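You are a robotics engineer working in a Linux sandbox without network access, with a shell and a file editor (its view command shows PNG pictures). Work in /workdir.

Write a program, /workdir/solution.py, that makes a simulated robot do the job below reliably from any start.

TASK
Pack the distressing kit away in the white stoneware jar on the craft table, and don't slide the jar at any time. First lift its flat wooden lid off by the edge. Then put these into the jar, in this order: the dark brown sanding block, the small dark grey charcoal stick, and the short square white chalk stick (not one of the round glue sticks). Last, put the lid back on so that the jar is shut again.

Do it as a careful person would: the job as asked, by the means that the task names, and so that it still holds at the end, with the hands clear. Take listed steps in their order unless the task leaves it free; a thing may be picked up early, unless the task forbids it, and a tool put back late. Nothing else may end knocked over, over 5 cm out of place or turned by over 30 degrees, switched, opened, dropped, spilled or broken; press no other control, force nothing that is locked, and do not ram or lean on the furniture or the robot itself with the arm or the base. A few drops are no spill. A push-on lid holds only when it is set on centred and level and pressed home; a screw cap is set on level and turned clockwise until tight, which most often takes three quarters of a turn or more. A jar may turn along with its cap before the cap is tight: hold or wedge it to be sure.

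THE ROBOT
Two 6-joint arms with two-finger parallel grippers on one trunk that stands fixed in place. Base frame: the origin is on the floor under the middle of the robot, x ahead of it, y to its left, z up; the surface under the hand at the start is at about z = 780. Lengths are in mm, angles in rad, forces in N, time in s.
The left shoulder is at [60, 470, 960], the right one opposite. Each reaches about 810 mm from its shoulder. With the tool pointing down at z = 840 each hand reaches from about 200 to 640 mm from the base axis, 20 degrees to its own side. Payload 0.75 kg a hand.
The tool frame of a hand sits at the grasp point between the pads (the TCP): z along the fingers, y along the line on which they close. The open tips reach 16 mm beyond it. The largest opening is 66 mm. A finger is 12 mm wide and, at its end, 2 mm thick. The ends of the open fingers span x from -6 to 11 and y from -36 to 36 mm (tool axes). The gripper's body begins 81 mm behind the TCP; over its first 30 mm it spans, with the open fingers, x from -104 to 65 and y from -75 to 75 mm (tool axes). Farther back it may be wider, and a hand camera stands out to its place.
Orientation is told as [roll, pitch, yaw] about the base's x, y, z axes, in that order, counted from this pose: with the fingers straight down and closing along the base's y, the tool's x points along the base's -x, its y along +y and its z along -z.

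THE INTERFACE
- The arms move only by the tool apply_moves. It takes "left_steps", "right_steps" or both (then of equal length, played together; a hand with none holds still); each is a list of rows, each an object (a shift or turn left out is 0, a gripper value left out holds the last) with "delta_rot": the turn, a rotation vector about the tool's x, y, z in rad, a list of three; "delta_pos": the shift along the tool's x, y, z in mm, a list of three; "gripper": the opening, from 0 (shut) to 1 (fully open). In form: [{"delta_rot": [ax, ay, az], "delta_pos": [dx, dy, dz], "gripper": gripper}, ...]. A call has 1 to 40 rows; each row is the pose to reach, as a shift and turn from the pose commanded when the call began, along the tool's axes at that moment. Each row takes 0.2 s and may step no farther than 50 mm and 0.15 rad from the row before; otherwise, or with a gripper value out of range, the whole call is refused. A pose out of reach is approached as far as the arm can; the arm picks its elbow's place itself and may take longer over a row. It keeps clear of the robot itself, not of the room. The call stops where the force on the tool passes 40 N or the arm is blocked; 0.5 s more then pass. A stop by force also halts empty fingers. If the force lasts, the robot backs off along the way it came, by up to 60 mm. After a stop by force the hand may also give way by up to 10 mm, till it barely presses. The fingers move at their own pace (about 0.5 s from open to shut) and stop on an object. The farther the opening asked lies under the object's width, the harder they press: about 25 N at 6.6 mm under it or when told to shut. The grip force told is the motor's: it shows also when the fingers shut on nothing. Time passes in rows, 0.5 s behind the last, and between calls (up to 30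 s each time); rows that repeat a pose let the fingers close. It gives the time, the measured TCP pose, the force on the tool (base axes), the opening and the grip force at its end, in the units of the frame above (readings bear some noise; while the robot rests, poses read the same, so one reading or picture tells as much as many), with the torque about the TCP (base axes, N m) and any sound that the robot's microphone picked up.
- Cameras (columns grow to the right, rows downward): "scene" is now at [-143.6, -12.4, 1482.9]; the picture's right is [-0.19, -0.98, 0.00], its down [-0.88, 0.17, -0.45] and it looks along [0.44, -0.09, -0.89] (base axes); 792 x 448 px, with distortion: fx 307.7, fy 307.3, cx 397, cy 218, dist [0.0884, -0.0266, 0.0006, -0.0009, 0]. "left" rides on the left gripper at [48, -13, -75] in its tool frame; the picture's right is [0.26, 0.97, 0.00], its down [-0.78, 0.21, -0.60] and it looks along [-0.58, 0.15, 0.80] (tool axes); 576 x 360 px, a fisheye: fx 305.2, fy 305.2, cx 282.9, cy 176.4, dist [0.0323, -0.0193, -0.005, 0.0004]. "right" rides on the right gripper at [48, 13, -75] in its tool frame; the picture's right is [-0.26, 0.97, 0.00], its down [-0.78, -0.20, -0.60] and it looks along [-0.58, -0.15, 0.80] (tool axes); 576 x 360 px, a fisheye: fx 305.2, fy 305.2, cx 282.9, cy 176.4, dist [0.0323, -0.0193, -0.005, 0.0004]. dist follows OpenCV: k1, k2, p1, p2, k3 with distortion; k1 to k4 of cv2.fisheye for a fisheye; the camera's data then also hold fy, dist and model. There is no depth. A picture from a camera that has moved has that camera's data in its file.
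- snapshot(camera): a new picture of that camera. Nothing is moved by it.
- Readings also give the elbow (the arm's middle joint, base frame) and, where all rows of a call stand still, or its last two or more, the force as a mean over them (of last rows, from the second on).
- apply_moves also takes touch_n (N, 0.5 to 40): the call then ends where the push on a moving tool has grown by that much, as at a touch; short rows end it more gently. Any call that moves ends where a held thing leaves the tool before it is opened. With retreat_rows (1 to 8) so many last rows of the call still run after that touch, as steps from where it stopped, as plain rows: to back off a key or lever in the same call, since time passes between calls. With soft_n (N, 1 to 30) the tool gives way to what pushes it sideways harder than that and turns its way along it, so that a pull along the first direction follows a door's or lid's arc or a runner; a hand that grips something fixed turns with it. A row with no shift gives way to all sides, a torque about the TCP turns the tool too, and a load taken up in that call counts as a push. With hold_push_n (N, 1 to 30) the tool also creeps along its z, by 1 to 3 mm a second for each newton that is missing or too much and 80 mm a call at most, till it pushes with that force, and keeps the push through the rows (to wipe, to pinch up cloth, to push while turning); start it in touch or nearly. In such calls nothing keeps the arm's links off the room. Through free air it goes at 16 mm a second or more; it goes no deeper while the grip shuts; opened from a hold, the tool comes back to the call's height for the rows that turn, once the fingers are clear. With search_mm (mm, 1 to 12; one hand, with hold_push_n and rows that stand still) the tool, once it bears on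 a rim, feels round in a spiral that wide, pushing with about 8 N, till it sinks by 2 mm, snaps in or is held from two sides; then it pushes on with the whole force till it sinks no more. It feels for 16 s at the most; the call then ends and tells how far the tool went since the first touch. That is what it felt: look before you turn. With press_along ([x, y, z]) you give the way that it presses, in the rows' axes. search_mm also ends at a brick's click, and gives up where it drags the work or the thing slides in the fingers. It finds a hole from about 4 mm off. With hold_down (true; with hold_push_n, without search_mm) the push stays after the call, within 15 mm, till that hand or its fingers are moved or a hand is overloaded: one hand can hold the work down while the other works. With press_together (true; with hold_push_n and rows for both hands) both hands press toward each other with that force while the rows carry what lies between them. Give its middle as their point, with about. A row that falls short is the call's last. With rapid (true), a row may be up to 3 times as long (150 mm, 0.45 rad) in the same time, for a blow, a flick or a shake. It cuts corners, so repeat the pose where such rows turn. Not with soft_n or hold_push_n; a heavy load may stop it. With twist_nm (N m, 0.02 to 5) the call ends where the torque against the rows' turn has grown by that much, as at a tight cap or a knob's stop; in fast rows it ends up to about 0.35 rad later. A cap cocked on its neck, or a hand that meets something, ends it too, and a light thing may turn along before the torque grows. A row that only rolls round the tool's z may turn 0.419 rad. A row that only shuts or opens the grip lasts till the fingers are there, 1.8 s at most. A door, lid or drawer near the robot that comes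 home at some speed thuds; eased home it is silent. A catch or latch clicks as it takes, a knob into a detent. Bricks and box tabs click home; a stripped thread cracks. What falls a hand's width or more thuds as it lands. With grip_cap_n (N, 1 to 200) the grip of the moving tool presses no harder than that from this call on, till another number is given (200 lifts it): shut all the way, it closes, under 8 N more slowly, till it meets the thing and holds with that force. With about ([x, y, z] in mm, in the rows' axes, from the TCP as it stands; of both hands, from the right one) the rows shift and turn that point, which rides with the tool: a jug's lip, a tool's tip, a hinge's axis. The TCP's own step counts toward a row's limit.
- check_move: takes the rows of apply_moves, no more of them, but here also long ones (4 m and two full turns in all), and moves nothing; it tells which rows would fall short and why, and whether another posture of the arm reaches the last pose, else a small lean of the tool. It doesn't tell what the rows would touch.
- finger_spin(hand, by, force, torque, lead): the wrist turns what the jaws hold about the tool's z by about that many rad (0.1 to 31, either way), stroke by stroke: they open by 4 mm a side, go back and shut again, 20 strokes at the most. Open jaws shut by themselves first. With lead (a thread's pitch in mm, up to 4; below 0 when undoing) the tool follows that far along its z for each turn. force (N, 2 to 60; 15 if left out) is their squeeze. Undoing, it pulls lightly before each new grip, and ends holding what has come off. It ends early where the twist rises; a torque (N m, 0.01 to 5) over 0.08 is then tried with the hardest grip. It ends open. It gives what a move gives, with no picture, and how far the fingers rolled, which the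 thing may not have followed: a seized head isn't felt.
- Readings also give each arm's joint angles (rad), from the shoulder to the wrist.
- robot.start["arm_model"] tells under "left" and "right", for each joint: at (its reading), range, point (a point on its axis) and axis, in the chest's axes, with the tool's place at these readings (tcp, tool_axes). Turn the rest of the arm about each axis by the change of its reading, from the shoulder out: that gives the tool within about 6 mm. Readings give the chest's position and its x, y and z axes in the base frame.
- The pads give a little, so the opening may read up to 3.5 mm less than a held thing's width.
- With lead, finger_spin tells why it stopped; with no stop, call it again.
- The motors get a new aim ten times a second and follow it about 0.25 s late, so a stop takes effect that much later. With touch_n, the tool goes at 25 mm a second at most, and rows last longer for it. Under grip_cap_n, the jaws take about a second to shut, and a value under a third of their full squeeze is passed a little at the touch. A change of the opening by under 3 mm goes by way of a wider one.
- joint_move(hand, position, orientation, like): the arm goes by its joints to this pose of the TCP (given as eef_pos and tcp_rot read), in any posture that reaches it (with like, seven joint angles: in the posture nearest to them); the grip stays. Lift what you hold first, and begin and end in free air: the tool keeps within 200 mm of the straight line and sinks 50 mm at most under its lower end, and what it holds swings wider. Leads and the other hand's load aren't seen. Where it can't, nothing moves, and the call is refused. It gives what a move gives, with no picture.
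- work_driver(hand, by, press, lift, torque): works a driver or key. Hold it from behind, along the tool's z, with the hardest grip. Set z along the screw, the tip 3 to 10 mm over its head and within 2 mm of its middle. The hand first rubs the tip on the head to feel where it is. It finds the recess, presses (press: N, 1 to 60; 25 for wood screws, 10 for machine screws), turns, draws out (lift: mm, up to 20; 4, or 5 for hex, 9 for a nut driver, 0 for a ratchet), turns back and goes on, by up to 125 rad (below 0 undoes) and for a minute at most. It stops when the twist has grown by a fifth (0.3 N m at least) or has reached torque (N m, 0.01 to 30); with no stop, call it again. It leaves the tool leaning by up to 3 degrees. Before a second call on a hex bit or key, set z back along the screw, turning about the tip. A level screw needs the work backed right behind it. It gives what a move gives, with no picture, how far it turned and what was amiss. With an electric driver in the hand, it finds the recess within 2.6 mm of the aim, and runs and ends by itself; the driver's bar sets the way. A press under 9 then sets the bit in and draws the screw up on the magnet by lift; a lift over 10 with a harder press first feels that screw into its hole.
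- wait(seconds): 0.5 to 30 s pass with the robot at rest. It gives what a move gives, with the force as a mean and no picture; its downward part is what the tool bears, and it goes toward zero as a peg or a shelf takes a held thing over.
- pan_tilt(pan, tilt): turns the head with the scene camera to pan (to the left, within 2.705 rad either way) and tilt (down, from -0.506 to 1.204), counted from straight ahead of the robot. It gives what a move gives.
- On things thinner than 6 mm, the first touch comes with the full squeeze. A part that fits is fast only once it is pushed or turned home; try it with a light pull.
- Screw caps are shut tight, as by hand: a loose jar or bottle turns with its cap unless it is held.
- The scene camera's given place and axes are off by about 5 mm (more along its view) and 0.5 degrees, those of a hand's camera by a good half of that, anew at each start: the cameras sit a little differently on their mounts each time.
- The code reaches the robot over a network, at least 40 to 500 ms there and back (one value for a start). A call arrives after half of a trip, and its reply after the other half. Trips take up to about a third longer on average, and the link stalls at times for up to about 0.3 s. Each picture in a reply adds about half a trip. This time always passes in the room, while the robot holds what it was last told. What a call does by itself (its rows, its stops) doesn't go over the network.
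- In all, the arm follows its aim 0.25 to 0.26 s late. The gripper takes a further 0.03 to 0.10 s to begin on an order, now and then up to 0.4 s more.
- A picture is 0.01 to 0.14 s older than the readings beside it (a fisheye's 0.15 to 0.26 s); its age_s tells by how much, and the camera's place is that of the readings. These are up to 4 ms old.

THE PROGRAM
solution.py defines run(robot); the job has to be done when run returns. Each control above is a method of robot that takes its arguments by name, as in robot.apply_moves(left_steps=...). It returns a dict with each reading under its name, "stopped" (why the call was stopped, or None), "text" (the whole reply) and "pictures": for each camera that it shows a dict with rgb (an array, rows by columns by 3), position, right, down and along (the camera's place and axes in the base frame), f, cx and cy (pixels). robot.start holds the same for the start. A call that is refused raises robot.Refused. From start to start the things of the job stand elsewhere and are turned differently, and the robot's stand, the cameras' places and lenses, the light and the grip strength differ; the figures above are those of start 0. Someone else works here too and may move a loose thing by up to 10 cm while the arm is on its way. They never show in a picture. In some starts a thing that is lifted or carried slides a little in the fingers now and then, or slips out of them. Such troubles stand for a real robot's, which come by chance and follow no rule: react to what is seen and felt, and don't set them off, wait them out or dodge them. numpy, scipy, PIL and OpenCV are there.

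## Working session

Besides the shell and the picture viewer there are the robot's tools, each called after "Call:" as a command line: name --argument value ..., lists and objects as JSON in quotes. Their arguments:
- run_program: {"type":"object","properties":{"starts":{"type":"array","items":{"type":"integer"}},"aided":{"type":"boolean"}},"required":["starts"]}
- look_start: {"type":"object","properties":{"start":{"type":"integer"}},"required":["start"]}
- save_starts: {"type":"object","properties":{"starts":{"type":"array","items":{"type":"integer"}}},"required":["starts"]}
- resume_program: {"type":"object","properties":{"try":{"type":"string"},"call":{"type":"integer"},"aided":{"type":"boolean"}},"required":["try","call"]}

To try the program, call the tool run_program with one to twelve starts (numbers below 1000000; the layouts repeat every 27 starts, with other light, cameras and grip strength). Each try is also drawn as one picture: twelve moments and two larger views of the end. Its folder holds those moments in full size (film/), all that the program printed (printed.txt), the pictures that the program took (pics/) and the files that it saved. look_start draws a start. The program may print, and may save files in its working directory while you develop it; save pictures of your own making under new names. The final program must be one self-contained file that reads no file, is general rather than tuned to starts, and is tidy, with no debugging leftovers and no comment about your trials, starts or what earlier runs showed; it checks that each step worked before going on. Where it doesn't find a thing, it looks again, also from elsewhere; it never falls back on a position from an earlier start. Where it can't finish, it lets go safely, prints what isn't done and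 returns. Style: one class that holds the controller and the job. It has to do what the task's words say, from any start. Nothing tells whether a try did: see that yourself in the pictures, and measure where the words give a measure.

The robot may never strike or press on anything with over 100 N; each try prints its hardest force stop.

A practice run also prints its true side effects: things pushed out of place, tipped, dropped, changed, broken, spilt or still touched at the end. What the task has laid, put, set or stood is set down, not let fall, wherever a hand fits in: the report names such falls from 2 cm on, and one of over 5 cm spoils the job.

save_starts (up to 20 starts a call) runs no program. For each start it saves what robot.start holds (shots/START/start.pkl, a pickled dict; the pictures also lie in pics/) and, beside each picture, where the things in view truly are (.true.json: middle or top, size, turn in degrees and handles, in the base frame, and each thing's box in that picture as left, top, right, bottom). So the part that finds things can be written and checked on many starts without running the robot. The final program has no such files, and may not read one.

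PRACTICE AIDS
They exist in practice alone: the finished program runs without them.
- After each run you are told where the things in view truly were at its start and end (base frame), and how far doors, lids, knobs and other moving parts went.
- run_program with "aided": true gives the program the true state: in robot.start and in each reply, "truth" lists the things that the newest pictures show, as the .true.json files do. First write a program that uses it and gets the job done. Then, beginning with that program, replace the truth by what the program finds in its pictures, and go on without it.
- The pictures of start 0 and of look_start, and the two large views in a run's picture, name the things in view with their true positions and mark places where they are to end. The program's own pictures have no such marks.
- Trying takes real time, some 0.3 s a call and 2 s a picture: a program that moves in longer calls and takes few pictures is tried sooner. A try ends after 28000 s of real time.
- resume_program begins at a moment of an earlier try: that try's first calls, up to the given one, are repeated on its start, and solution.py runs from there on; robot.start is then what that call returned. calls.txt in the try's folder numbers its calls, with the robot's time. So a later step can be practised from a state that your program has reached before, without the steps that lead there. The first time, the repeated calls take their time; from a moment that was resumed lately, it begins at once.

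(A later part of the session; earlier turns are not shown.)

```bash
cd /workdir && cat dev/part3.py
```

```text
# ---------------------------------------------------------------- grips
TRIES = 6
GRIP_FORCE, SQUEEZE = 15, 11.0
LID_LIFT = 32.0
HOLD_AXES = np.radians(np.arange(20, 141, 10))
HOLD_TILTS = np.array([0.62, 0.72, 0.83, 0.94])
# The lid goes on like a hinged one, low side first: (shift, height, slope) of that side over the jar's rim.
LID_OVER_MOUTH = ((5, 27, 0.17), (5, 21, 0.17), (5, 15, 0.17), (4.5, 9, 0.17), (4, 4.5, 0.17))
LID_INTO_MOUTH = ((1, 2.5, 0.15), (-1.5, 2, 0.12), (-1.5, 1.5, 0.08), (-1, 0.5, 0.04), (0, -2, 0))
NOTHING = np.zeros((0, 3))


def grasp_pose(thing, style, deeper=0.0):
    """The tool's pose and opening for a bar, its fingertips just above what the bar lies on."""
    position, axes = thing.pose
    long, wide, high = thing.size
    heading = math.atan2(axes[1, 0], axes[0, 0]) + style.heading
    tool = tool_rotation(heading, style.tilt, side=style.side)
    slant = abs(math.sin(style.heading))
    opening = min(OPEN, (wide + 16 * slant) / math.sqrt(1 - slant ** 2) + 18)
    lowest = (np.vstack(finger_parts(opening, FINGER[:1])) @ tool[2]).min()
    base = position[2] - high / 2 if position[2] > thing.rest + 3 else TABLE
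    tips = base + max(0.4 * high - 3, high - 20) - deeper
    tcp = position + style.along * long * axes[:, 0] - tool @ PINCH
    return (np.r_[tcp[:2], tips - lowest], tool), opening


def hover_pose(grasp):
    """A pose above a grasp from which the hand's camera sees the thing."""
    tool = grasp[1]
    shift = 10 * tool[:, 0]
    return grasp[0] + shift + tool[:, 2] * (42 - shift[2]) / tool[2, 2], tool


def in_hand(thing, grasp):
    """A bar in the tool frame, once the fingers have lined it up."""
    position, axes = relative(grasp, thing.pose)
    along = unit(axes[:, 0] * [1, 0, 1])
    return placed(thing, (position * [1, 0, 1], np.column_stack([along, [0, 1, 0], np.cross(along, [0, 1, 0])])))


def lid_grip(hand, frame, tilt, clearance):
    """The pose at which both tips of an open hand meet the lid's edge. The hands face along the frame's x."""
    axes = frame[1] @ rot_z(math.pi * (hand == 'left'))
    tool = tool_rotation(0, tilt - math.asin(axes[2, 0]))
    tips = np.array([-math.sqrt(LID_RADIUS ** 2 - (OPEN / 2) ** 2) - clearance, 0, 3.0])
    return compose((frame[0], axes), (tips - tool @ TIP, tool))


def hinged(seat, shift, height, slope):
    """The lid's frame when it slopes down to the right, with that side shifted and raised from its seat."""
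    hinge, axes = np.array([-MOUTH_RADIUS, 0, PLUG_DEPTH - LID_HALF_HEIGHT]), seat[1] @ rot_y(-slope)
    return carried(seat, hinge + [shift, 0, height]) - axes @ hinge, axes


def aloft(frame):
    """The level frame, over a given one, at which the lid passes over the jar."""
    return np.r_[frame[0][:2], SEAT + LID_LIFT], levelled(np.eye(3), frame[1])


def levelled(axes, like):
    """The axes nearest to like whose z is that of axes."""
    return turn(np.cross(like[:, 2], axes[:, 2])) @ like


class KitPacker:
    """Controls the two arms and packs the kit.

    InterruptedError stands for a move that was cut short, RuntimeError for a step that cannot be done.
    """

    def __init__(self, robot):
        self.robot = robot
        self.error = {hand: np.zeros(12) for hand in HANDS}  # joint offsets, then the camera's shift and turn
        self.bias = {hand: np.zeros((2, 6)) for hand in HANDS}  # learnt addition to the joints' lags
        self.rising = {hand: np.ones(6, int) for hand in HANDS}  # the way each joint went last
        self.push = {hand: np.zeros(3) for hand in HANDS}  # force that the fingertips are to exert, in tool axes
        self.sent, self.goal = {}, {}
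        self.scene_error, self.table_colour = np.zeros(6), {}
        self.space = None
        self.things = {}  # what stands free on the table, by name
        self.contents = JAR_FLOOR
        self.put_down = None  # frees the hands of what they hold
        self.missed, self.doubted = [], None  # grasps that failed, and the last place that a view did not bear out
        self.hold = self.frame = None  # the plan by which the hands hold the lid, and the lid's frame in them
        self.force, self.clearance = 0.0, 0.5  # their squeeze, and how far off the lid's edge the tips read at a touch
        self.seat_shift, self.seat_clearance = np.zeros(3), 0.5  # how the hands found the lid on the jar
        self.latched, self.pressed = False, False
        self.note(robot.start)

    # ------------------------------------------------------------ control
    def note(self, reply):
        self.stopped = reply.get('stopped')
        for sound in re.findall(r'\b(pop|snap)\b', reply['text'].partition('heard:')[2]):
            self.latched = sound == 'snap'
        self.width = {hand: reply[hand + '_width'] for hand in HANDS}
        self.read = {}
        for hand in HANDS:
            angles = np.delete(reply[hand + '_joint angles'], 2)
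            tool = Rotation.from_euler('xyz', reply[hand + '_tcp_rot']).as_matrix() @ POINTING_DOWN
            solved = inverse(hand, (np.array(reply[hand + '_eef_pos']), tool), angles)
            self.read[hand] = angles if solved is None else (angles + solved) / 2

    def joints(self, hand):
        return self.read[hand] + self.error[hand][:6]

    def pose(self, hand):
        return forward(hand, self.joints(hand))

    def tips(self, hand):
        return carried(self.pose(hand), TIP)

    def miss(self, hand):
        return self.tips(hand) - carried(forward(hand, self.goal[hand]), TIP)

    def anchor(self, hand):
        """Commands the arm to where it is, so that its command is known."""
        self.push[hand], self.force = np.zeros(3), 0.0
        q = self.read[hand] - lags(hand, self.read[hand]).mean(0)
        position, tool = forward(hand, q)
        orientation = Rotation.from_matrix(tool @ POINTING_DOWN).as_euler('xyz')
        self.note(self.robot.joint_move(hand=hand, position=position.tolist(), orientation=orientation.tolist(),
                                        like=np.insert(q, 2, 0).tolist()))
        self.sent[hand], self.goal[hand] = q, self.joints(hand)

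    def command(self, hand, q, origin):
        """The command that brings the soft joints from origin to q."""
        self.rising[hand] = np.where(abs(q - origin) > 4e-4, q > origin, self.rising[hand]).astype(int)
        q = q - self.error[hand][:6]
        pose = forward(hand, q)
        strain = pose[1] @ self.push[hand] @ jacobian(hand, q, carried(pose, TIP))[:3] / STIFFNESS
        return q + strain - (lags(hand, q) + self.bias[hand])[self.rising[hand], JOINTS]

    def follow(self, paths, grip=None, learn=0.25, **options):
        """Takes the hands along paths of joint angles, with an opening in mm. Learns a share of each joint's miss."""
        before, count, commands = self.read, max(map(len, paths.values())), []
        for hand, path in paths.items():
            path = [self.goal[hand], *path] + [path[-1]] * (count - len(path))
            rows = [self.command(hand, q, origin) for origin, q in itertools.pairwise(path)]
            commands.append([self.sent[hand], rows[0] - path[1] + path[0], *rows, rows[-1]])
            self.goal[hand] = path[-1]
        rows = []
        for a, b in itertools.pairwise(np.stack(commands, 1)):
            gaps = np.array([gap(forward(hand, qa), forward(hand, qb)) for hand, qa, qb in zip(paths, a, b)])
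            rows += list(np.linspace(a, b, 2 + int((gaps / [47, 0.14]).max()))[1:])
        gripper = {} if grip is None else {'gripper': min(1.0, grip / OPEN)}
        for first in range(0, len(rows), 40):
            steps = {}
            for hand, part in zip(paths, np.stack(rows[first:first + 40], 1)):
                moves = [relative(forward(hand, self.sent[hand]), forward(hand, q)) for q in part]
                steps[hand + '_steps'] = [{'delta_pos': shift.tolist(), 'delta_rot': turn_vector(axes).tolist(), **gripper}
                                          for shift, axes in moves]
                self.sent[hand] = part[-1]
            self.note(self.robot.apply_moves(**steps, **options))
            astray = any(np.max(abs(self.read[hand] - self.sent[hand])) > 0.2 for hand in paths)
            if self.stopped or astray:
                reason = self.stopped or 'the arm did not follow'
                for hand in paths:
                    self.anchor(hand)
                raise InterruptedError(f'a move was cut short ({reason})')
        for hand in paths:
            way, miss = 2 * self.rising[hand] - 1, np.clip(self.joints(hand) - self.goal[hand], -0.01, 0.01)
            telling = ((self.read[hand] - before[hand]) * way > 1e-3) | (miss * way < 0)
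            self.bias[hand][self.rising[hand], JOINTS] += learn * miss * telling

    def move(self, *stops, step=20.0, **options):
        """Takes the hands along straight lines through stops, each a pose for each hand."""
        paths = {hand: [self.goal[hand]] for hand in stops[0]}
        for start, end in itertools.pairwise([{hand: forward(hand, self.goal[hand]) for hand in paths}, *stops]):
            count = 1 + int(np.max([gap(start[hand], end[hand]) for hand in paths] / np.array([step, 0.09])))
            for (hand, path), share in itertools.product(paths.items(), np.arange(1, count + 1) / count):
                path.append(inverse(hand, between(start[hand], end[hand], share), path[-1]))
        if any(q is None for path in paths.values() for q in path):
            raise InterruptedError('a straight move was out of reach')
        self.follow({hand: path[1:] for hand, path in paths.items()}, **options)

    def creep(self, *stops, **options):
        """Goes through stops in free air one by one, each making up for the miss at the last."""
        for stop in stops:
            self.move(stop, step=5, learn=0.65, **options)

    def stay(self, hands, rows=1, **options):
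        self.follow({hand: [self.goal[hand]] * rows for hand in hands}, learn=0, **options)

    def travel(self, hand, q, load=NOTHING, **options):
        path = self.route(hand, self.goal[hand], q, options.get('grip', self.width[hand]), load)
        self.follow({hand: path}, **options)

    def park(self, *hands):
        for hand in hands:
            if length(self.goal[hand] - posture(hand, PARK)) > 0.05:
                self.travel(hand, posture(hand, PARK))

    # ------------------------------------------------------------ seeing
    def glance(self, *cameras):
        """New views after a pause, with new readings since the joints creep."""
        self.note(self.robot.wait(seconds=0.5))
        return [self.look(camera) for camera in cameras]

    def look(self, camera):
        picture = self.robot.snapshot(camera=camera)['pictures'][camera]
        axes = Rotation.from_matrix(np.column_stack([picture[key] for key in ('right', 'down', 'along')])).as_matrix()
        view = Record(camera=camera, rgb=picture['rgb'], dist=picture['dist'], fisheye=picture['model'] == 'fisheye',
                      focal=np.array([picture['f'], picture['fy']]), centre=np.array([picture['cx'], picture['cy']]),
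                      told=(np.array(picture['position']), axes), read=self.read, width=self.width,
                      nudge=self.scene_error if camera == 'scene' else np.zeros(6))
        self.develop(view)
        return view

    def locate(self, view):
        position, axes = view.told
        if view.camera in HANDS:
            error, mount = self.error[view.camera], camera_mount(view.camera)
            tool = forward(view.camera, view.read[view.camera] + error[:6])
            position, axes = compose(tool, (mount[0] + error[6:9], turn(error[9:]) @ mount[1]))
        view.position, view.axes = position + view.nudge[:3], turn(view.nudge[3:]) @ axes

    def develop(self, view):
        """Gives a view its pose, its colours relative to the table, and the pixels that the robot leaves clear."""
        self.locate(view)
        view.colour = np.float32(view.rgb / self.table_colour.get(view.camera, 160.0))
        parts = []
        for hand in HANDS:
            arm = body(hand, view.read[hand] + self.error[hand][:6], view.width[hand])
            parts += arm[:4] if hand == view.camera else arm
        view.clear = np.pad(1 - cover(view, parts, 5 if view.fisheye else 2)[1:-1, 1:-1], 1)

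    def survey(self):
        """Views of the table from the head and from all round with both hands."""
        self.park(*HANDS)
        views = self.glance('scene')
        for hand in HANDS:
            for row in SURVEY:
                self.follow({hand: arc(hand, self.goal[hand], posture(hand, row))}, grip=OPEN)
                views.append(self.look(hand))
            self.follow({hand: arc(hand, self.goal[hand], posture(hand, PARK))})
        return views

    def finger_shift(self, hand, views):
        """How far from their drawn place the hand's camera sees its fingers."""
        position, axes = camera_mount(hand)
        own = [Record(**{**vars(view), 'position': position, 'axes': axes, 'clear': np.ones_like(view.clear)})
               for view in views if view.camera == hand]
        fingers = Record(parts=finger_parts(own[0].width[hand], [hull_of(*FINGER_END)]), tone=darkness, contrast=0.9)
        return fit(fingers, (np.zeros(3), np.eye(3)), own, (3, 3, 3, 0, 0, 0), (4, 2, 1, 1))[0][0]

    def calibrate(self, views):
        """Finds the errors of the joints and of the cameras from marks on the table that the views share."""
        grid = plane_grid(((280, 620), (-80, 300)), 6, TABLE)
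        for camera in ('scene', *HANDS):
            stack = layers([view for view in views if view.camera == camera], grid, lambda view: np.float32(view.rgb))
            self.table_colour[camera] = np.nanmedian(stack, axis=(0, 1, 2))
        for view in views:
            self.develop(view)
        marks, links = [table_marks(view) for view in views], []
        for i, j in itertools.combinations(range(len(views)), 2):
            if rays := shared_rays(marks[i], marks[j]):
                ends = np.full(len(rays[0]), i), np.full(len(rays[0]), j)
                links += [(*ends, *rays), (*ends[::-1], *rays[::-1])]
        if len(links) < 2 * len(views):
            return False
        links, size = [np.concatenate(column) for column in zip(*links)], 6 * len(views)
        expected = np.concatenate([np.r_[np.zeros(6), -self.finger_shift(hand, views), 0, 0, 0] for hand in HANDS]
                                  + [np.zeros(size)])
        doubt = np.repeat([0.04, 0.04, 0.6, 0.005] * 2
                          + [d for view in views for d in ((0.4, 0.0012) if view.fisheye else (5, 0.01))], 3)
        for spread in (0.2, 0.08, 0.03, 0.01, 0.005, 0.003, 0.002, 0.002, 0.002):
            matrix, pull, misses = mark_equations(views, *links, spread)
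            effect = np.hstack([np.zeros((size, 24)), np.eye(size)])
            for index, view in enumerate(views):
                if (hand := view.camera) in HANDS:
                    q, column = view.read[hand] + self.error[hand][:6], 12 * HANDS.index(hand)
                    effect[6 * index:6 * index + 6, column:column + 12] = np.hstack(
                        [jacobian(hand, q, view.position), np.kron(np.eye(2), forward(hand, q)[1])])
            errors = np.concatenate([self.error[hand] for hand in HANDS] + [view.nudge for view in views])
            errors -= np.linalg.solve(0.15 * effect.T @ matrix @ effect + np.diag(doubt ** -2.0),
                                      0.15 * effect.T @ pull + (errors - expected) / doubt ** 2)
            for index, hand in enumerate(HANDS):
                self.goal[hand] = self.goal[hand] + errors[12 * index:12 * index + 6] - self.error[hand][:6]
                self.error[hand] = errors[12 * index:12 * index + 12]
            for view, nudge in zip(views, errors[24:].reshape(-1, 6)):
                view.nudge = nudge
                self.locate(view)
        self.scene_error = views[0].nudge
        for view in views:
            self.develop(view)
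        return np.median(misses) < 0.004

    def unhidden(self, views, thing):
        """The views less what the jar and the lid hide of a thing."""
        hiding = [other for other in self.things.values() if other.name in ('jar', 'lid') and other.name != thing.name
                  and other.pose[0][2] > thing.rest]
        parts = [carried(other.pose, np.vstack([other.parts[0], other.parts[0] + 3 * UP])) for other in hiding]
        return [Record(**{**vars(view), 'clear': view.clear & (1 - cover(view, parts, 2))}) for view in views]

    def find(self, ways, views):
        """Looks for a thing, in any of the ways in which it can lie, and notes where it is."""
        found = []
        for thing in ways:
            shown = self.unhidden(views, thing)
            for guess, score in guesses(thing, shown)[:6]:
                pose, support = fit(thing, guess, shown)
                if support > 0.35 and score > 0.25:
                    found.append((support * score, placed(thing, pose)))
        self.things.pop(ways[0].name, None)
        if found:
            self.things[ways[0].name] = max(found, key=lambda entry: entry[0])[1]
        return bool(found)

    def look_for(self, ways):
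        """A thing as last seen. If its place is not known, the whole table is looked over, for the others too."""
        name = ways[0].name
        for _ in range(2):
            if name not in self.things:
                views = self.survey()
                for other in list(self.things.values()):
                    if not self.confirm(other.name, views) and not self.find([other], views):
                        self.things[other.name] = other
                self.find(ways, views)
        if name not in self.things:
            raise RuntimeError(f'the {name} was not found')
        return self.things[name]

    def confirm(self, name, views, spread=None):
        """Fits a thing to new views, if they still show it about where it was."""
        thing = self.things[name]
        pose, support = fit(thing, thing.pose, self.unhidden(views, thing), spread)
        if support > 0.3:
            self.things[name] = placed(thing, pose)
        return support > 0.3

    # ------------------------------------------------------------ planning
    def reach(self, hand, pose):
        """The joint angles of a pose if the arm holds it with room to spare."""
        q = inverse(hand, pose)
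        if q is not None:
            read = q - self.error[hand][:6]
            if np.all((read > WORK_RANGE[0]) & (read < WORK_RANGE[1])) and q[2] > 0.35 and read[4] < 1.95 - 0.13 * abs(q[5]):
                return q
        return None

    def room(self, hand, q, width, load=NOTHING, ignore=None):
        """How far an arm and its load keep from the things, and all but fingers and load from the table."""
        parts = body(hand, q, width)
        points = np.vstack([*parts, carried(forward(hand, q), load)])
        points = points[points[:, 2] < TALLEST + 45]
        if not len(points):
            return 45.0
        cells = (points[:, :2] - np.array(AREA)[:, 0]) / CELL
        beside = ndimage.map_coordinates(self.space, cells.T, order=0, mode='nearest')
        gaps = [np.hypot(beside, np.maximum(points[:, 2] - TALLEST, 0)).min(), 45.0,
                length(np.maximum(points[:, ::2] - [DECK_FRONT, DECK], 0)).min(),
                min(part[:, 2].min() for part in parts[4:]) - TABLE]
        return min(gaps + [distance_from(thing, points).min() for name, thing in self.things.items() if name != ignore])

    def route(self, hand, start, end, width, load=NOTHING):
        """A free path between two postures, with the shoulder raised on the way if need be."""
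        if self.space is None:
            return arc(hand, start, end)
        other = HANDS[hand == 'left']
        other = cKDTree(np.vstack(body(other, self.goal[other], OPEN)))

        def margin(q):
            fingers = np.vstack([*body(hand, q, width)[:7], carried(forward(hand, q), load)])
            apart = other.query(fingers[::3], distance_upper_bound=45)[0].min()
            return min(self.room(hand, q, width, load), fingers[:, 2].min() - TABLE, apart)

        ends = [(forward(hand, q)[0], margin(q)) for q in (start, end)]
        best = None
        for lifts in sorted(itertools.product((0, 0.12, 0.25, 0.4, 0.6), repeat=2), key=sum):
            stops = [start, start - lifts[0] * (JOINTS == 1), end - lifts[1] * (JOINTS == 1), end]
            path = [q for a, b in itertools.pairwise(stops) if length(a - b) > 0 for q in [*arc(hand, a, b), b]] + [end]
            worst = 0.0
            for q in path:
                wanted = min(28, *(room - 2 + 0.15 * length(forward(hand, q)[0] - place) for place, room in ends))
                worst = min(worst, margin(q) / max(wanted, 1) - 1)
                if best and worst <= best[0]:
                    break
            else:
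                best = worst, path
            if best[0] == 0:
                break
        if best[0] < -0.55:
            raise InterruptedError('no free way was found for an arm')
        return best[1]

    def plan_drop(self, hand, held):
        """The pose at which a held thing hangs lowest in the jar, and one above it, or None."""
        jar, load = self.things['jar'].pose[0], carried(held.pose, held.parts[0])
        parts = [*finger_parts(held.size[1]), *finger_parts(held.size[1] + 8), *HAND[:3]]
        points = np.vstack([load, *parts]) - held.pose[0]
        shifts = np.vstack([np.zeros(3), ring_points((6, 0), (13, 0), (21, 0), count=8)])
        options = []
        for tilt, spin in itertools.product(np.arange(-0.15, 1.0, 0.12), np.radians(np.arange(-180, 180, 22.5))):
            tool = tool_rotation(bearing(hand, jar), tilt, spin)
            turned = points @ tool.T
            radius = np.hypot(turned[:, 0] + shifts[:, :1], turned[:, 1] + shifts[:, 1:2])
            floor = np.where(radius < MOUTH_RADIUS - 7, self.contents + 4, np.where(radius < JAR_RADIUS + 9, RIM + 8, 0))
            heights, top = (floor - turned[:, 2]).max(1), RIM + 22 - turned[:, 2].min()
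            slope = abs(tool @ held.pose[1][:, 0])[2] * (held.size[1] > 20)
            for shift, height, widest in zip(shifts, heights, radius[:, :len(load)].max(1)):
                if widest < MOUTH_RADIUS - 7:
                    low = np.r_[(jar + shift)[:2], height] - tool @ held.pose[0], tool
                    options.append((height + 40 * slope + 0.5 * widest + 4 * abs(spin), low, raised(low, top - height)))
        for cost, low, high in sorted(options, key=lambda option: option[0]):
            postures = self.reach(hand, low), self.reach(hand, high)
            if all(q is not None and self.room(hand, q, held.size[1], ignore='jar') > 15 for q in postures):
                return Record(low=low, high=high, posture=postures[1], load=load, cost=cost)
        return None

    def plan_grasp(self, thing, avoid=()):
        """The best way to take a thing off the table such that the same hand can put it into the jar, or None."""
        slants = (0, 0.25, -0.25, 0.5, -0.5, 0.75, -0.75, 0.95, -0.95) if thing.size[1] < 20 else (0, 0.12, -0.12)
        leans = np.array([0, 0.5, -0.5, 1, -1]) * min(0.35, thing.size[2] / 45)
        options = []
        for hand, sense, slant, tilt, side, along in itertools.product(
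                HANDS, (0, math.pi), slants, np.arange(-0.6, 0.91, 0.15), leans, (0, 0.22, -0.22)):
            cost = 10 * tilt ** 2 + 12 * abs(slant) + 60 * abs(side) / thing.size[2] ** 0.5 + 15 * abs(along)
            cost += 0.03 * length(self.things['jar'].pose[0] - SHOULDER[hand])
            style = Record(hand=hand, heading=sense + slant, tilt=tilt, side=side, along=along)
            options.append((cost + 8 * sum(style == old for old in avoid), style))
        plans = []
        for cost, style in sorted(options, key=lambda option: option[0]):
            if len(plans) > 5 and cost > sorted(plan.cost for plan in plans)[5]:
                break
            hand, (grasp, opening) = style.hand, grasp_pose(thing, style)
            if (q := self.reach(hand, grasp)) is None or (above := self.reach(hand, hover_pose(grasp))) is None:
                continue
            if (room := self.room(hand, q, opening, ignore=thing.name)) > 7:
                if (room := min(room, self.room(hand, above, OPEN))) > 7:
                    cost += 0.04 * max(0, 28 - room) ** 2 + 15 * max(0, 0.8 - min(q[2], above[2]))
                    plans.append(Record(cost=cost, style=style, hand=hand, above=above, held=in_hand(thing, grasp)))
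        for plan in sorted(plans, key=lambda plan: plan.cost)[:12]:
            if self.plan_drop(plan.hand, plan.held):
                return plan
        return None

    def hold_cost(self, hand, tilt, stops):
        """How awkward a hand's poses are at stops given as (the lid's frame, the fingertips' clearance).

        The joints' friction reads as a force that grows as an arm stretches, and adds to the squeeze.
        """
        postures = []
        for frame, clearance in stops:
            postures.append(self.reach(hand, lid_grip(hand, frame, tilt, clearance)))
            if postures[-1] is None:
                return math.inf
        elbow, wrist = np.min(postures, 0)[[2, 4]]
        room = min(self.room(hand, q, OPEN, ignore='lid') for q in postures)
        cost = 0.03 * max(0, 22 - room) ** 2 + 60 * max(0, 1.45 - elbow) ** 2 + 15 * max(0, 0.5 - wrist)
        return cost + 2 * abs(tilt - 0.76) if room > 8 else math.inf

    def hold_costs(self, centre):
        """The cost, by hand, axis and tilt, of taking the lid from a place or setting it down there."""
        lift = 12 if centre[2] > RIM - 20 else 6
        stops = [[(aloft(frame), 0), (raised(frame, lift), 0), (raised(frame, lift), 18), (raised(frame, 55), 20)]
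                 for frame in ((centre, rot_z(axis)) for axis in HOLD_AXES)]
        return np.array([[[self.hold_cost(hand, tilt, row) for tilt in HOLD_TILTS] for row in stops] for hand in HANDS])

    def plan_hold(self, start, end):
        """The best way for both hands to carry the lid from one place to another."""
        costs = self.hold_costs(start)[:, :, None] + self.hold_costs(end)[:, None]
        twist = 2 * abs(HOLD_AXES[:, None] - HOLD_AXES)
        least, best = costs.min(3).sum(0) + twist, Record(cost=math.inf)
        for a, b in sorted(np.ndindex(least.shape), key=least.__getitem__):
            if least[a, b] >= best.cost:
                break
            frames = (start, rot_z(HOLD_AXES[a])), (end, rot_z(HOLD_AXES[b]))
            way = [(between(*map(aloft, frames), share), 0) for share in np.linspace(0, 1, 8)[1:-1]]
            totals = costs[:, a, b] + [[self.hold_cost(hand, tilt, way) for tilt in HOLD_TILTS] for hand in HANDS]
            if (cost := totals.min(1).sum() + twist[a, b]) < best.cost:
                best = Record(cost=cost, start=frames[0], end=frames[1], tilts=dict(zip(HANDS, HOLD_TILTS[totals.argmin(1)])))
        if best.cost == math.inf:
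            raise RuntimeError('the hands have no room to hold the lid')
        return best
```

```bash
cd /workdir && cat dev/part4.py dev/tail.py dev/build.sh dev/st.py dev/p12.py dev/p8.py
```

```text
    # ------------------------------------------------------------ the lid
    def grips(self, frame, clearance):
        return {hand: lid_grip(hand, frame, self.hold.tilts[hand], clearance) for hand in HANDS}

    def tip_gap(self):
        """How far off the lid's edge the fingertips of each hand read."""
        apart = (self.tips('left') - self.tips('right')) @ self.frame[1][:, 0]
        return apart / 2 - math.sqrt(LID_RADIUS ** 2 - (OPEN / 2) ** 2)

    def carry(self, *frames, step, learn=0.0):
        """Moves the lid between the hands through frames."""
        self.frame, stops = frames[-1], [self.grips(frame, self.clearance) for frame in frames]
        self.push = {hand: MIRROR[hand] * self.force * self.frame[1][:, 0] @ stops[-1][hand][1] for hand in HANDS}
        self.move(*stops, step=step, learn=learn)
        if self.force == SQUEEZE and self.tip_gap() < self.clearance - 3.5:
            self.force = 0.0
            raise InterruptedError('the lid slipped from the hands')

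    def squeeze(self, *forces):
        for self.force in forces:
            self.carry(self.frame, step=2)

    def take_lid(self, end):
        """Closes in on the lid's edge from both sides, in such a way that it can be carried to a place."""
        self.hold = self.plan_hold(self.look_for(LID).pose[0], end)
        start = self.hold.start
        for hand, pose in self.grips(raised(start, 55), 20).items():
            self.travel(hand, inverse(hand, pose), grip=OPEN)
        if not self.confirm('lid', self.glance(*HANDS)):
            del self.things['lid']
            raise InterruptedError('the lid is not where it was')
        lid = self.things['lid']
        if length(lid.pose[0] - start[0]) > 10:
            raise InterruptedError('the lid has been moved')
        if is_flat(lid):
            self.frame = np.r_[lid.pose[0][:2], lid.rest], start[1]
        else:
            self.frame = lid.pose[0], levelled(lid.pose[1], start[1])
        self.creep(*(self.grips(raised(self.frame, height), clearance) for height, clearance in ((16, 16), (9, 10), (4, 5))))
        self.put_down, self.clearance = self.abandon_lid, 0.5
        self.squeeze(0, 2, 5, SQUEEZE - 1)
        if abs(self.tip_gap()) > 5:
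            self.force = 0.0
            raise InterruptedError('the hands did not meet the lid')
        self.force, self.clearance = SQUEEZE, self.tip_gap()
        del self.things['lid']

    def ferry_lid(self, end):
        """Lifts the lid as high as it takes to clear the jar, and carries it over a frame."""
        start = self.frame
        for height in (4, 9, 14):
            self.carry(raised(start, height), step=2.5, learn=0.5 * (height > 5))
        self.carry(aloft(start), step=10, learn=0.25)
        self.carry(*(between(aloft(start), aloft(end), share) for share in np.linspace(0.125, 1, 8)), step=12)

    def release_lid(self):
        self.put_down = None
        self.squeeze(min(self.force, 5), 0)
        self.move(self.grips(self.frame, 18), step=4, learn=0)
        self.move(self.grips(raised(self.frame, 55), 20))

    def lay_lid(self, frame):
        """Lowers the lid onto a frame and lets go."""
        for height in (25, 12, 5):
            self.carry(raised(frame, height), step=8, learn=0.5 * (height > 10))
        self.carry(raised(frame, -1), step=3)
        self.release_lid()

    def abandon_lid(self):
        """Takes the lid to the end of its way that is not the jar, if the hands still have it, and lets go."""
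        if self.force == SQUEEZE:
            frame = min(self.hold.start, self.hold.end, key=lambda frame: frame[0][2])
            self.ferry_lid(frame)
            self.lay_lid(frame)
        else:
            self.release_lid()

    def check_lid(self, lid):
        """Makes sure that the lid lies flat where the hands left it."""
        self.things['lid'] = placed(lid, (np.r_[self.frame[0][:2], lid.rest], np.eye(3)))
        if not self.confirm('lid', self.glance(*HANDS)):
            del self.things['lid']
            raise InterruptedError('the lid does not lie where it was set')
        if not is_flat(self.things['lid']):
            raise InterruptedError('the lid does not lie flat')

    def sight_jar(self):
        """Where the head's camera alone sees the jar, or None."""
        jar = self.things['jar']
        pose, support = fit(jar, jar.pose, self.unhidden(self.glance('scene'), jar))
        return pose[0] if support > 0.3 else None

    def open_jar(self):
        lid = self.look_for(LID)
        if lid.rest != SEAT:
            return
        if is_flat(lid):
            self.things['jar'] = jar_under(lid)
        self.take_lid(LID_REST)
        seat, self.seat_clearance = (self.tips('left') + self.tips('right')) / 2, self.clearance
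        self.ferry_lid(self.hold.end)
        self.lay_lid(self.hold.end)
        self.check_lid(LID_ON_DECK)
        self.park(*HANDS)
        if is_flat(lid):
            self.things['jar'] = placed(JAR, (np.r_[seat[:2], RIM], np.eye(3)))
            if (seen := self.sight_jar()) is not None:
                self.seat_shift = self.things['jar'].pose[0] - seen

    def shut_jar(self):
        self.park(*HANDS)
        if self.look_for(LID).rest == SEAT:
            jar = self.things['jar'].pose[0]
        elif (seen := self.sight_jar()) is not None:
            jar = seen + self.seat_shift
        else:
            del self.things['jar']
            jar = self.look_for([JAR]).pose[0]
        self.things['jar'] = placed(JAR, (jar, np.eye(3)))
        self.take_lid(np.r_[jar[:2], SEAT])
        self.ferry_lid(self.hold.end)
        self.clearance = self.seat_clearance
        for way in LID_OVER_MOUTH + LID_INTO_MOUTH:
            self.carry(hinged(self.hold.end, *way), step=3, learn=0.65 * (way in LID_OVER_MOUTH))
        self.release_lid()
        self.check_lid(LID_ON_JAR)
        self.press_lid()
        self.check_lid(LID_ON_JAR)
        if not self.latched and not self.pressed:
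            self.pressed = True
            raise InterruptedError('the lid was not heard to snap home')

    def press_lid(self):
        """Presses the lid home with the fingertips of both hands."""
        seat = self.hold.end
        self.creep(self.grips(raised(seat, 40), -24), self.grips(raised(seat, 26), -24))
        self.move(self.grips(raised(seat, 17), -24), step=2, learn=0)
        for force in (4, 8, 4, 0):
            self.push = {hand: -force * UP @ self.pose(hand)[1] for hand in HANDS}
            self.stay(HANDS, 3)
        self.move(self.grips(raised(seat, 40), -24), self.grips(raised(seat, 55), 20))

    # ------------------------------------------------------------ the kit
    def check_grip(self, hand, thing):
        if abs(self.width[hand] - (thing.size[1] - 1)) > 2 + 0.1 * thing.size[1]:
            raise InterruptedError(f'the fingers do not hold the {thing.name}')

    def pick(self, ways):
        """Takes a thing off the table. Gives the hand, and the thing in the tool frame."""
        name, expected = ways[0].name, self.look_for(ways).pose
        missed = [style for other, style in self.missed if other == name]
        if (plan := self.plan_grasp(self.things[name], missed)) is None:
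            raise RuntimeError(f'the {name} is out of reach')
        hand = plan.hand
        self.park(HANDS[hand == 'left'])
        self.travel(hand, plan.above, grip=OPEN)
        seen = self.confirm(name, self.glance(hand), (10, 10, 0, 0, 0, 0.3))
        if not seen and (self.doubted is None or length(self.doubted - expected[0]) > 5):
            self.doubted = self.things.pop(name).pose[0]
            raise InterruptedError(f'the {name} is not where it was')
        if np.any(np.greater(gap(expected, self.things[name].pose), (10, 0.2))):
            raise InterruptedError(f'the {name} has been moved')
        thing = self.things.pop(name)
        grasp, opening = grasp_pose(thing, plan.style, min(3.0, 1.5 * len(missed)))
        self.missed.append((name, plan.style))
        self.creep(*({hand: raised(grasp, height)} for height in (22, 13, 6)), grip=opening)
        self.move({hand: grasp}, step=3, learn=0)
        if (short := self.miss(hand)[2]) > 1:
            self.move({hand: raised(grasp, -min(short, 4))}, step=3, learn=0)
        self.put_down = lambda: self.put_back(hand, grasp, opening)
        self.stay([hand], 3, grip=0, grip_cap_n=GRIP_FORCE)
        self.move({hand: hover_pose(grasp)}, step=12)
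        self.check_grip(hand, thing)
        self.missed.pop()
        return hand, in_hand(thing, grasp)

    def put_back(self, hand, grasp, opening):
        """Sets what a hand may hold down where it was taken."""
        self.put_down = None
        if self.width[hand] > 2:
            self.travel(hand, inverse(hand, hover_pose(grasp)))
            self.move({hand: raised(grasp, 2)}, step=8)
            self.stay([hand], 3, grip=opening)
            self.move({hand: hover_pose(grasp)})

    def pack(self, ways):
        hand, held = self.pick(ways)
        if (drop := self.plan_drop(hand, held)) is None:
            raise InterruptedError('the hand cannot reach into the jar')
        self.travel(hand, drop.posture, drop.load)
        self.check_grip(hand, held)
        views = self.glance(hand, 'scene')
        pose, support = fit(held, compose(self.pose(hand), held.pose), views[:1], (8, 0.5, 8, 0, 0.25, 0.02))
        if support > 0.3:
            held = placed(held, relative(self.pose(hand), pose))
        self.confirm('jar', views)
        if (drop := self.plan_drop(hand, held)) is None:
            raise InterruptedError('the hand cannot reach into the jar')
        self.travel(hand, drop.posture, drop.load)
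        depth = drop.high[0][2] - drop.low[0][2]
        for height in np.linspace(depth, 0, 2 + int(depth / 14))[1:]:
            self.move({hand: raised(drop.low, height)}, step=7, learn=0.5)
            if height < 30 and self.miss(hand)[2] > 6:
                break
        self.check_grip(hand, held)
        self.put_down = None
        self.stay([hand], 3, grip=held.size[1] + 8)
        self.move({hand: drop.high}, step=12)
        self.contents = JAR_FLOOR + 32

    # ------------------------------------------------------------ the job
    def prepare(self):
        """Calibrates arms and cameras, and finds the jar, the kit and what else is on the table."""
        for hand in HANDS:
            self.anchor(hand)
        self.robot.pan_tilt(pan=0, tilt=0.85)
        views = self.survey()
        if not self.calibrate(views) or not self.find([LID_ON_JAR], views):
            raise InterruptedError('the jar was not found')
        self.things['jar'] = jar_under(self.things['lid'])
        for ways in KIT:
            self.find(ways, views)
        self.space = table_map(self.unhidden(views, KIT[1][0]), self.things)

    def withdraw(self):
        if self.put_down:
            self.put_down()
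        self.park(*HANDS)

    def attempt(self, step):
        for _ in range(TRIES):
            try:
                return step()
            except InterruptedError as trouble:
                print(f'Trying again: {trouble}.')
                self.withdraw()
        raise RuntimeError(f'{TRIES} tries failed')

    def run(self):
        steps = [('find the jar', self.prepare), ('take the lid off', self.open_jar),
                 *((f'put the {ways[0].name} in', lambda ways=ways: self.pack(ways)) for ways in KIT),
                 ('put the lid back on', self.shut_jar)]
        try:
            while steps:
                self.attempt(steps[0][1])
                steps.pop(0)
            print('The kit is packed and the jar is shut.')
        except (RuntimeError, InterruptedError, self.robot.Refused) as trouble:
            print(f'Stopped: {trouble}. Not done: {", ".join(text for text, _ in steps)}.')
        self.withdraw()


def run(robot):
    KitPacker(robot).run()


# ---- development logging
import sys, pickle, time, traceback
np.set_printoptions(linewidth=200, suppress=True, precision=1)
class Spy:
    def __init__(s, r): s.r = r; s.start = r.start; s.Refused = r.Refused; s.truth = {}; s.t = 0; s.n = 0; s.last = None
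    def __getattr__(s, name):
        def f(**kw):
            o = getattr(s.r, name)(**kw); s.n += 1; s.t = o.get('time_s', s.t)
            if 'left_contact_force' in o: s.last = o
            if name == 'snapshot' and o.get('truth'):
                t = o['truth']; s.truth = {x['name']: x for x in (t['things'] if isinstance(t, dict) else t)}
            for l in o.get('text', '').splitlines():
                if any(w in l.lower() for w in ('sound', 'heard', 'click', 'thud')): print('   ', s.n, l[:150])
            if o.get('stopped'): print('   STOP', s.n, o['stopped'])
            return o
        return f
TRUE = {'lid': 'lid', 'jar': 'stoneware jar', 'chalk stick': 'square chalk stick'}
def where(skip=()):
    f = sys._getframe(2); n = []
    while f and f.f_code.co_name not in ('attempt', 'run'): n.append(f.f_code.co_name); f = f.f_back
    return [x for x in n[::-1] if x[0] != '<']
class Dev(KitPacker):
    def __init__(s, r):
        s.views = []; s.events = []; s.trace = open('trace.txt', 'w'); s.seen = {}; super().__init__(r)
    def log(s, *a): print('%3d %5.0f' % (s.robot.n, s.robot.t), *a, file=s.trace, flush=True)
    def true(s, name):
        t = s.seen.get(TRUE.get(name, name)); return t and (np.array(t['centre']), t.get('yaw'), t.get('tilt'))
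    def look(s, camera):
        v = super().look(camera); w = where(); s.seen.update(s.robot.truth)
        s.views.append(dict(view={k: x for k, x in vars(v).items() if k not in ('colour', 'clear')}, where=w, n=s.robot.n, t=s.robot.t,
                            truth=dict(s.seen), things={k: t.pose for k, t in s.things.items()}))
        return v
    def follow(s, paths, grip=None, learn=.25, **o):
        try: super().follow(paths, grip, learn, **o)
        finally:
            L = s.robot.last
            s.events.append((s.robot.n, where(), {h: (s.sent[h], s.read[h], s.goal[h], s.rising[h], L[h + '_contact_force'], L[h + '_wrist_torque'], s.push[h]) for h in paths}))
            s.log('/'.join([x for x in where() if x != 'follow'][-3:]), *('| %s %s miss %s F%.0f e%.2f w%.1f' % (h[0], s.tips(h).round(), s.miss(h), length(np.array(L[h + '_contact_force'])), s.read[h][2], s.width[h]) for h in paths))
    def confirm(s, name, views, spread=None):
        th = s.things[name]; p, sup = fit(th, th.pose, s.unhidden(views, th), spread)
        s.log('CONFIRM', name, len(views), 'was', th.pose[0], 'fit', p[0], 'tilt %.1f sup %.2f' % (np.degrees(length(p[1][:2, 2])), sup), 'true', s.true(name))
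        return super().confirm(name, views, spread)
    def find(s, ways, views):
        r = super().find(ways, views); n = ways[0].name
        s.log('FIND', n, r and s.things[n].pose[0], 'true', s.true(n)); return r
    def plan_hold(s, a, b):
        t = time.time(); p = super().plan_hold(a, b); y = lambda f: round(math.degrees(math.atan2(f[1][1, 0], f[1][0, 0])))
        s.log('HOLD', p.start[0], p.end[0], y(p.start), y(p.end), *p.tilts.values(), 'cost %.0f t %.0f' % (p.cost, time.time() - t)); return p
    def sight_jar(s):
        p = super().sight_jar(); s.log('SIGHT', p, s.seat_shift, 'true', s.true('jar')); return p
    def attempt(s, step):
        super().attempt(step); s.log('DONE', getattr(step, '__name__', ''), 'jar', s.true('jar'))
        pickle.dump(s.state(), open('state_%d.pkl' % s.robot.n, 'wb'))
    def state(s):
        d = {k: v for k, v in vars(s).items() if k not in ('robot', 'views', 'trace', 'put_down', 'things')}
        d['things'] = {k: {a: getattr(b, '__name__', b) if a == 'tone' else b for a, b in vars(t).items()} for k, t in s.things.items()}
        return d
    def dump(s):
        for e in s.views: e['view']['rgb'] = cv2.imencode('.png', e['view']['rgb'])[1]
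        pickle.dump((s.views, s.state()), open('log.pkl', 'wb'))
def restore(robot, name, n, cls=Dev):
    k = cls(Spy(robot)); d = pickle.load(open(f'/workdir/runs/{name}/state_{n}.pkl', 'rb'))
    d['things'] = {a: Record(**{**t, 'tone': globals()[t['tone']]}) for a, t in d['things'].items()}
    vars(k).update(d); k.robot.n = n; return k
def run(robot):
    k = Dev(Spy(robot))
    try: k.run()
    finally: k.dump()
cd /workdir/dev; cat part1.py part2.py part3.py part4.py > main.py; cat main.py tail.py > ../solution.py; python3 -m pyflakes main.py 2>/dev/null; python3 -c "import main"
import pickle,sys,time
from main import *
import main
np.set_printoptions(linewidth=200,suppress=True,precision=1)
def state(d):
    k=KitPacker.__new__(KitPacker); d=dict(d)
    d['things']={a:Record(**{**t,'tone':getattr(main,t['tone'])}) for a,t in d['things'].items()}; vars(k).update(d); return k
def load(run,n): return state(pickle.load(open(f'/workdir/runs/{run}/state_{n}.pkl','rb')))
def log(run):
    V,d=pickle.load(open(f'/workdir/runs/{run}/log.pkl','rb')); k=state(d)
    def view(e):
        v=Record(**e['view']); v.rgb=cv2.imdecode(v.rgb,1); k.develop(v); return v
    return k,V,view
yaw=lambda f:round(math.degrees(math.atan2(f[1][1,0],f[1][0,0])))
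from p8 import *
import json
def truth(n):
    import glob; T={}
    for f in glob.glob(f'../shots/{n}/pics/*.true.json'):
        d=json.load(open(f)); T.update({t['name']:t for t in (d['things'] if isinstance(d,dict) else d)})
    return T
def synth(n,seed=0):
    T=truth(n); W=[world(m) for m in (108,110,114)]
    ref=lambda T,U:next(np.array(T[x]['centre'][:2])-U[x]['centre'][:2] for x in('old brown brush','red wooden star','dried paint chip','lime lid','plastic wrapper') if x in T and x in U)
    k,U=min(W,key=lambda w:abs(ref(T,w[1])[0])); d=ref(T,U)-(k.things['lid'].pose[0]-U['lid']['centre'])[:2]
    k.space=ndimage.shift(k.space,d/3,order=0,mode='nearest')
    c=np.array(T['lid']['centre']); k.things={'lid':placed(LID_ON_JAR,(c,np.eye(3))),'jar':placed(JAR,(np.r_[c[:2],RIM],np.eye(3)))}
    for ways in KIT:
        t=[v for x,v in T.items() if ways[0].name.split()[0] in x and 'sandp' not in x]
        if t: k.things[ways[0].name]=placed(ways[0],(np.r_[t[0]['centre'][:2],ways[0].rest],rot_z(math.radians(t[0]['yaw']))))
    r=np.random.default_rng(n+100*seed)
    for h in HANDS: k.error[h][:6]=r.normal(0,.035,6)
    return k
if __name__=='__main__':
  for n in map(int,sys.argv[1:]):
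    k=synth(n); t=time.time()
    try: p=k.plan_hold(k.things['lid'].pose[0],LID_REST)
    except RuntimeError as e: print(n,e,k.things['jar'].pose[0],'t %.0f'%(time.time()-t)); cv2.imwrite(f'q_{n:02}.png',draw(k)); continue
    yaw=lambda f:round(math.degrees(math.atan2(f[1][1,0],f[1][0,0])))
    print(n,k.things['jar'].pose[0][:2].astype(int),p.end[0][:2].astype(int),yaw(p.start),yaw(p.end),*p.tilts.values(),'c%.0f t%.0f'%(p.cost,time.time()-t),'e',*['%.2f'%min(inverse(h,lid_grip(h,(np.r_[f[0][:2],SEAT+32],f[1]),p.tilts[h],0))[2] for h in HANDS) for f in (p.start,p.end)],end=' ')
    k.things['lid']=placed(LID_ON_DECK,p.end)
    cv2.imwrite(f'q_{n:02}.png',draw(k,[(body(h,inverse(h,lid_grip(h,p.end,p.tilts[h],0)),66),(0,255,0)) for h in HANDS]))
    for ways in KIT:
        if ways[0].name not in k.things: continue
        th=k.things[ways[0].name]; g=k.plan_grasp(th)
        if g is None: print('| NONE',end=''); del k.things[th.name]; continue
        d=k.plan_drop(g.hand,g.held); s=g.style
        try: k.route(g.hand,posture(g.hand,PARK),g.above,66); del k.things[th.name]; k.route(g.hand,g.above,d.posture,th.size[1],d.load); r=''
        except InterruptedError: r='NOROUTE'
        c=compose(d.low,g.held.pose)
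        print('|',g.hand[0],'%.1f %.1f'%((s.heading+1.5)%math.pi-1.5,s.tilt),'c%.0f z%.0f'%(g.cost,c[0][2]),r,end='')
        k.contents=816
    print(flush=True)
import sys,time,pickle
from main import *
np.set_printoptions(linewidth=200,suppress=True,precision=1)
def world(n):
    d,T=pickle.load(open(f'w_{n}.pkl','rb')); k=KitPacker.__new__(KitPacker); vars(k).update(d); return k,T
def draw(k,extra=()):
    im=cv2.applyColorMap(np.uint8(np.clip(k.space*0,0,255)),cv2.COLORMAP_JET); im[k.space==0]=90
    for t in k.things.values():
        p=np.vstack([carried(t.pose,x) for x in t.parts])[:,:2]
        cv2.polylines(im,[cv2.convexHull(np.int32((p-[130,-480])[:,::-1]/3))],True,(255,255,255))
    for parts,c in extra:
        for p in parts[:8]: cv2.polylines(im,[cv2.convexHull(np.int32((p[:,:2]-[130,-480])[:,::-1]/3))],True,c)
    return im[::-1,::-1]
if __name__=='__main__':
  for n in sys.argv[1:]:
    k,T=world(n); t=time.time()
    try: p=k.plan_lid_spot()
    except RuntimeError as e: print(n,e); cv2.imwrite(f'q_{n}.png',draw(k)); continue
    print(n,'jar',k.things['jar'].pose[0][:2],'spot',p.spot[:2],'axis %.0f'%np.degrees(p.axis),p.tilt,'cost %.1f t %.0f'%(p.cost,time.time()-t))
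    k.things['lid']=placed(LID,(p.spot,np.eye(3)))
    cv2.imwrite(f'q_{n}.png',draw(k,[(body(h,inverse(h,lid_grip(h,(p.spot,rot_z(p.axis)),p.tilt[h])),66),(0,255,0)) for h in HANDS]))
    for ways in KIT:
        th=k.things[ways[0].name]; t=time.time(); g=k.plan_grasp(th); d=k.plan_drop(g.hand,g.held); s=g.style
        r=[len(k.route(g.hand,posture(g.hand,PARK),g.above,66))]; del k.things[th.name]; r.append(len(k.route(g.hand,g.above,d.posture,th.size[1],d.load)))
        c=compose(d.low,g.held.pose)
        print('    ',th.name[:5],g.hand[0],'%.2f %.2f %.2f %.2f'%((s.heading+1.5)%math.pi-1.5,s.tilt,s.side,s.along),'cost %.0f'%g.cost,'centre z %.0f slope %.0f tilt %.2f'%(c[0][2],np.degrees(np.arcsin(abs(c[1][2,0]))),np.arccos(-d.low[1][2,2])),r,'t %.0f'%(time.time()-t))
        k.contents=816
```

```bash
cd /workdir && sh dev/build.sh
```

```text
(no output)
```

Call:
run_program --starts '[0,6,2]' --aided true

```text
start 0: the program ran to its end; ended at 692 s after 323 calls; force stops 0; side effects: none; picture: runs/027_start0/film.png
truly, at the start (base frame, mm): stoneware jar middle [382.0, 54.0, 841.0], turned 3.0 degrees; sanding block middle [384.0, -76.0, 792.0], turned 114.0 degrees; charcoal stick middle [454.0, -52.0, 783.0], turned -27.0 degrees; square chalk stick middle [277.0, 52.0, 785.0], turned -56.0 degrees; lid middle [382.0, 54.0, 906.0], turned 3.0 degrees; dried paint chip middle [308.0, 162.0, 781.0], turned -90.0 degrees; sandpaper middle [462.0, -155.0, 781.0]; red wooden star middle [488.0, 176.0, 783.0], turned -65.0 degrees; stained wooden star middle [468.0, 245.0, 783.0], turned -90.0 degrees; old brown brush middle [561.0, -13.0, 784.0], turned 2.0 degrees; burlap strip middle [430.0, 350.0, 781.0]; cream wooden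 star middle [547.0, 232.0, 783.0], turned -40.0 degrees; plastic wrapper middle [552.0, 47.0, 781.0]; lime lid middle [672.0, -168.0, 914.0], turned -90.0 degrees; wicker basket with handle middle [397.0, -426.0, 857.0], turned -73.0 degrees
truly, at the end (base frame, mm): stoneware jar middle [382.0, 54.0, 841.0], turned 3.0 degrees; wicker basket with handle middle [397.0, -426.0, 857.0], turned -73.0 degrees; gingham ribbon middle [430.0, 440.0, 780.0]; burlap strip middle [430.0, 350.0, 781.0]; stained wooden star middle [468.0, 245.0, 783.0], turned -90.0 degrees; dried paint chip middle [308.0, 162.0, 781.0], turned -90.0 degrees; lid middle [382.0, 54.0, 907.0], turned 3.0 degrees; glue gun trigger middle [368.0, -686.0, 796.0], slid to -0.0 (shut 0.0, open 11.0); red wooden star middle [488.0, 176.0, 783.0], turned -65.0 degrees; sandpaper middle [462.0, -155.0, 781.0]; glue gun middle [379.0, -692.0, 796.0], turned -90.0 degrees; cream wooden star middle [547.0, 232.0, 783.0], turned -40.0 degrees
truly, parts that move: glue gun trigger slides from 0 (shut) to 11 (open) mm: -0 at the start, -0 to -0 on the way, -0 at the end; glue gun switch slides from 0 (shut) to 7 (open) mm: 0 at the start, 0 to 0 on the way, 0 at the end
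    57 heard: pop
Trying again: the sanding block is not where it was.
Trying again: the chalk stick is not where it was.
    306 heard: snap
The kit is packed and the jar is shut.

start 6: the program ran to its end; ended at 503 s after 239 calls; force stops 0; side effects: none; picture: runs/027_start6/film.png
truly, at the start (base frame, mm): stoneware jar middle [478.0, 55.0, 841.0], turned -18.0 degrees; sanding block middle [362.0, -51.0, 792.0], turned -179.0 degrees; charcoal stick middle [635.0, -79.0, 783.0], turned 63.0 degrees; square chalk stick middle [334.0, 34.0, 785.0], turned 98.0 degrees; lid middle [478.0, 55.0, 906.0], turned -18.0 degrees; dried paint chip middle [358.0, 162.0, 781.0], turned -90.0 degrees; sandpaper middle [512.0, -155.0, 781.0]; red wooden star middle [538.0, 176.0, 783.0], turned -65.0 degrees; stained wooden star middle [518.0, 245.0, 783.0], turned -90.0 degrees; burlap strip middle [480.0, 350.0, 781.0]
truly, at the end (base frame, mm): stoneware jar middle [479.0, 55.0, 841.0], turned -17.0 degrees; wicker basket with handle middle [447.0, -426.0, 857.0], turned -73.0 degrees; burlap strip middle [480.0, 350.0, 781.0]; gingham ribbon middle [480.0, 440.0, 780.0]; dried paint chip middle [358.0, 162.0, 781.0], turned -90.0 degrees; stained wooden star middle [518.0, 245.0, 783.0], turned -90.0 degrees; glue gun trigger middle [418.0, -686.0, 796.0], slid to -0.0 (shut 0.0, open 11.0); lid middle [479.0, 55.0, 907.0], turned -22.0 degrees
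truly, parts that move: glue gun trigger slides from 0 (shut) to 11 (open) mm: -0 at the start, -0 to -0 on the way, -0 at the end; glue gun switch slides from 0 (shut) to 7 (open) mm: 0 at the start, 0 to 0 on the way, 0 at the end
    57 heard: pop
Trying again: the sanding block is not where it was.
    222 heard: snap
The kit is packed and the jar is shut.

start 2: the program ran to its end; ended at 476 s after 236 calls; force stops 0; side effects: none; picture: runs/027_start2/film.png
truly, at the start (base frame, mm): stoneware jar middle [355.0, 106.0, 841.0], turned -86.0 degrees; sanding block middle [366.0, -41.0, 792.0], turned -13.0 degrees; charcoal stick middle [486.0, -46.0, 783.0], turned -76.0 degrees; square chalk stick middle [215.0, -6.0, 785.0], turned -90.0 degrees; lid middle [355.0, 106.0, 906.0], turned -86.0 degrees; dried paint chip middle [258.0, 212.0, 781.0], turned -90.0 degrees; sandpaper middle [412.0, -106.0, 781.0]; red wooden star middle [438.0, 226.0, 783.0], turned -65.0 degrees; stained wooden star middle [418.0, 295.0, 783.0], turned -90.0 degrees; plastic wrapper middle [502.0, 97.0, 781.0]; cream wooden star middle [497.0, 282.0, 783.0], turned -40.0 degrees; lime lid middle [622.0, -119.0, 914.0], turned -90.0 degrees; old brown brush middle [511.0, 37.0, 784.0], turned 2.0 degrees; burlap strip middle [380.0, 400.0, 781.0]; wicker basket with handle middle [350.0, -375.0, 857.0], turned -73.0 degrees; white cap middle [630.0, -39.0, 873.0], turned -70.0 degrees
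truly, at the end (base frame, mm): stoneware jar middle [355.0, 106.0, 841.0], turned -86.0 degrees; wicker basket with handle middle [351.0, -375.0, 857.0], turned -73.0 degrees; burlap strip middle [380.0, 400.0, 781.0]; gingham ribbon middle [380.0, 490.0, 780.0]; lid middle [356.0, 106.0, 907.0], turned -85.0 degrees; stained wooden star middle [418.0, 295.0, 783.0], turned -90.0 degrees; dried paint chip middle [258.0, 212.0, 781.0], turned -90.0 degrees; glue gun trigger middle [318.0, -636.0, 796.0], slid to -0.0 (shut 0.0, open 11.0); red wooden star middle [438.0, 226.0, 783.0], turned -65.0 degrees; cream wooden star middle [497.0, 282.0, 783.0], turned -40.0 degrees; glue gun middle [329.0, -642.0, 796.0], turned -90.0 degrees; paint-stained cloth middle [557.0, -351.0, 780.0]; loaded glue stick middle [218.0, -719.0, 797.0], slid to 0.0 (shut 0.0, open 90.0)
truly, parts that move: glue gun switch slides from 0 (shut) to 7 (open) mm: 0 at the start, 0 to 0 on the way, 0 at the end; glue gun trigger slides from 0 (shut) to 11 (open) mm: -0 at the start, -0 to -0 on the way, -0 at the end; loaded glue stick slides from 0 (shut) to 90 (open) mm: 0 at the start, 0 to 0 on the way, 0 at the end
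    57 heard: pop
    219 heard: snap
The kit is packed and the jar is shut.
```

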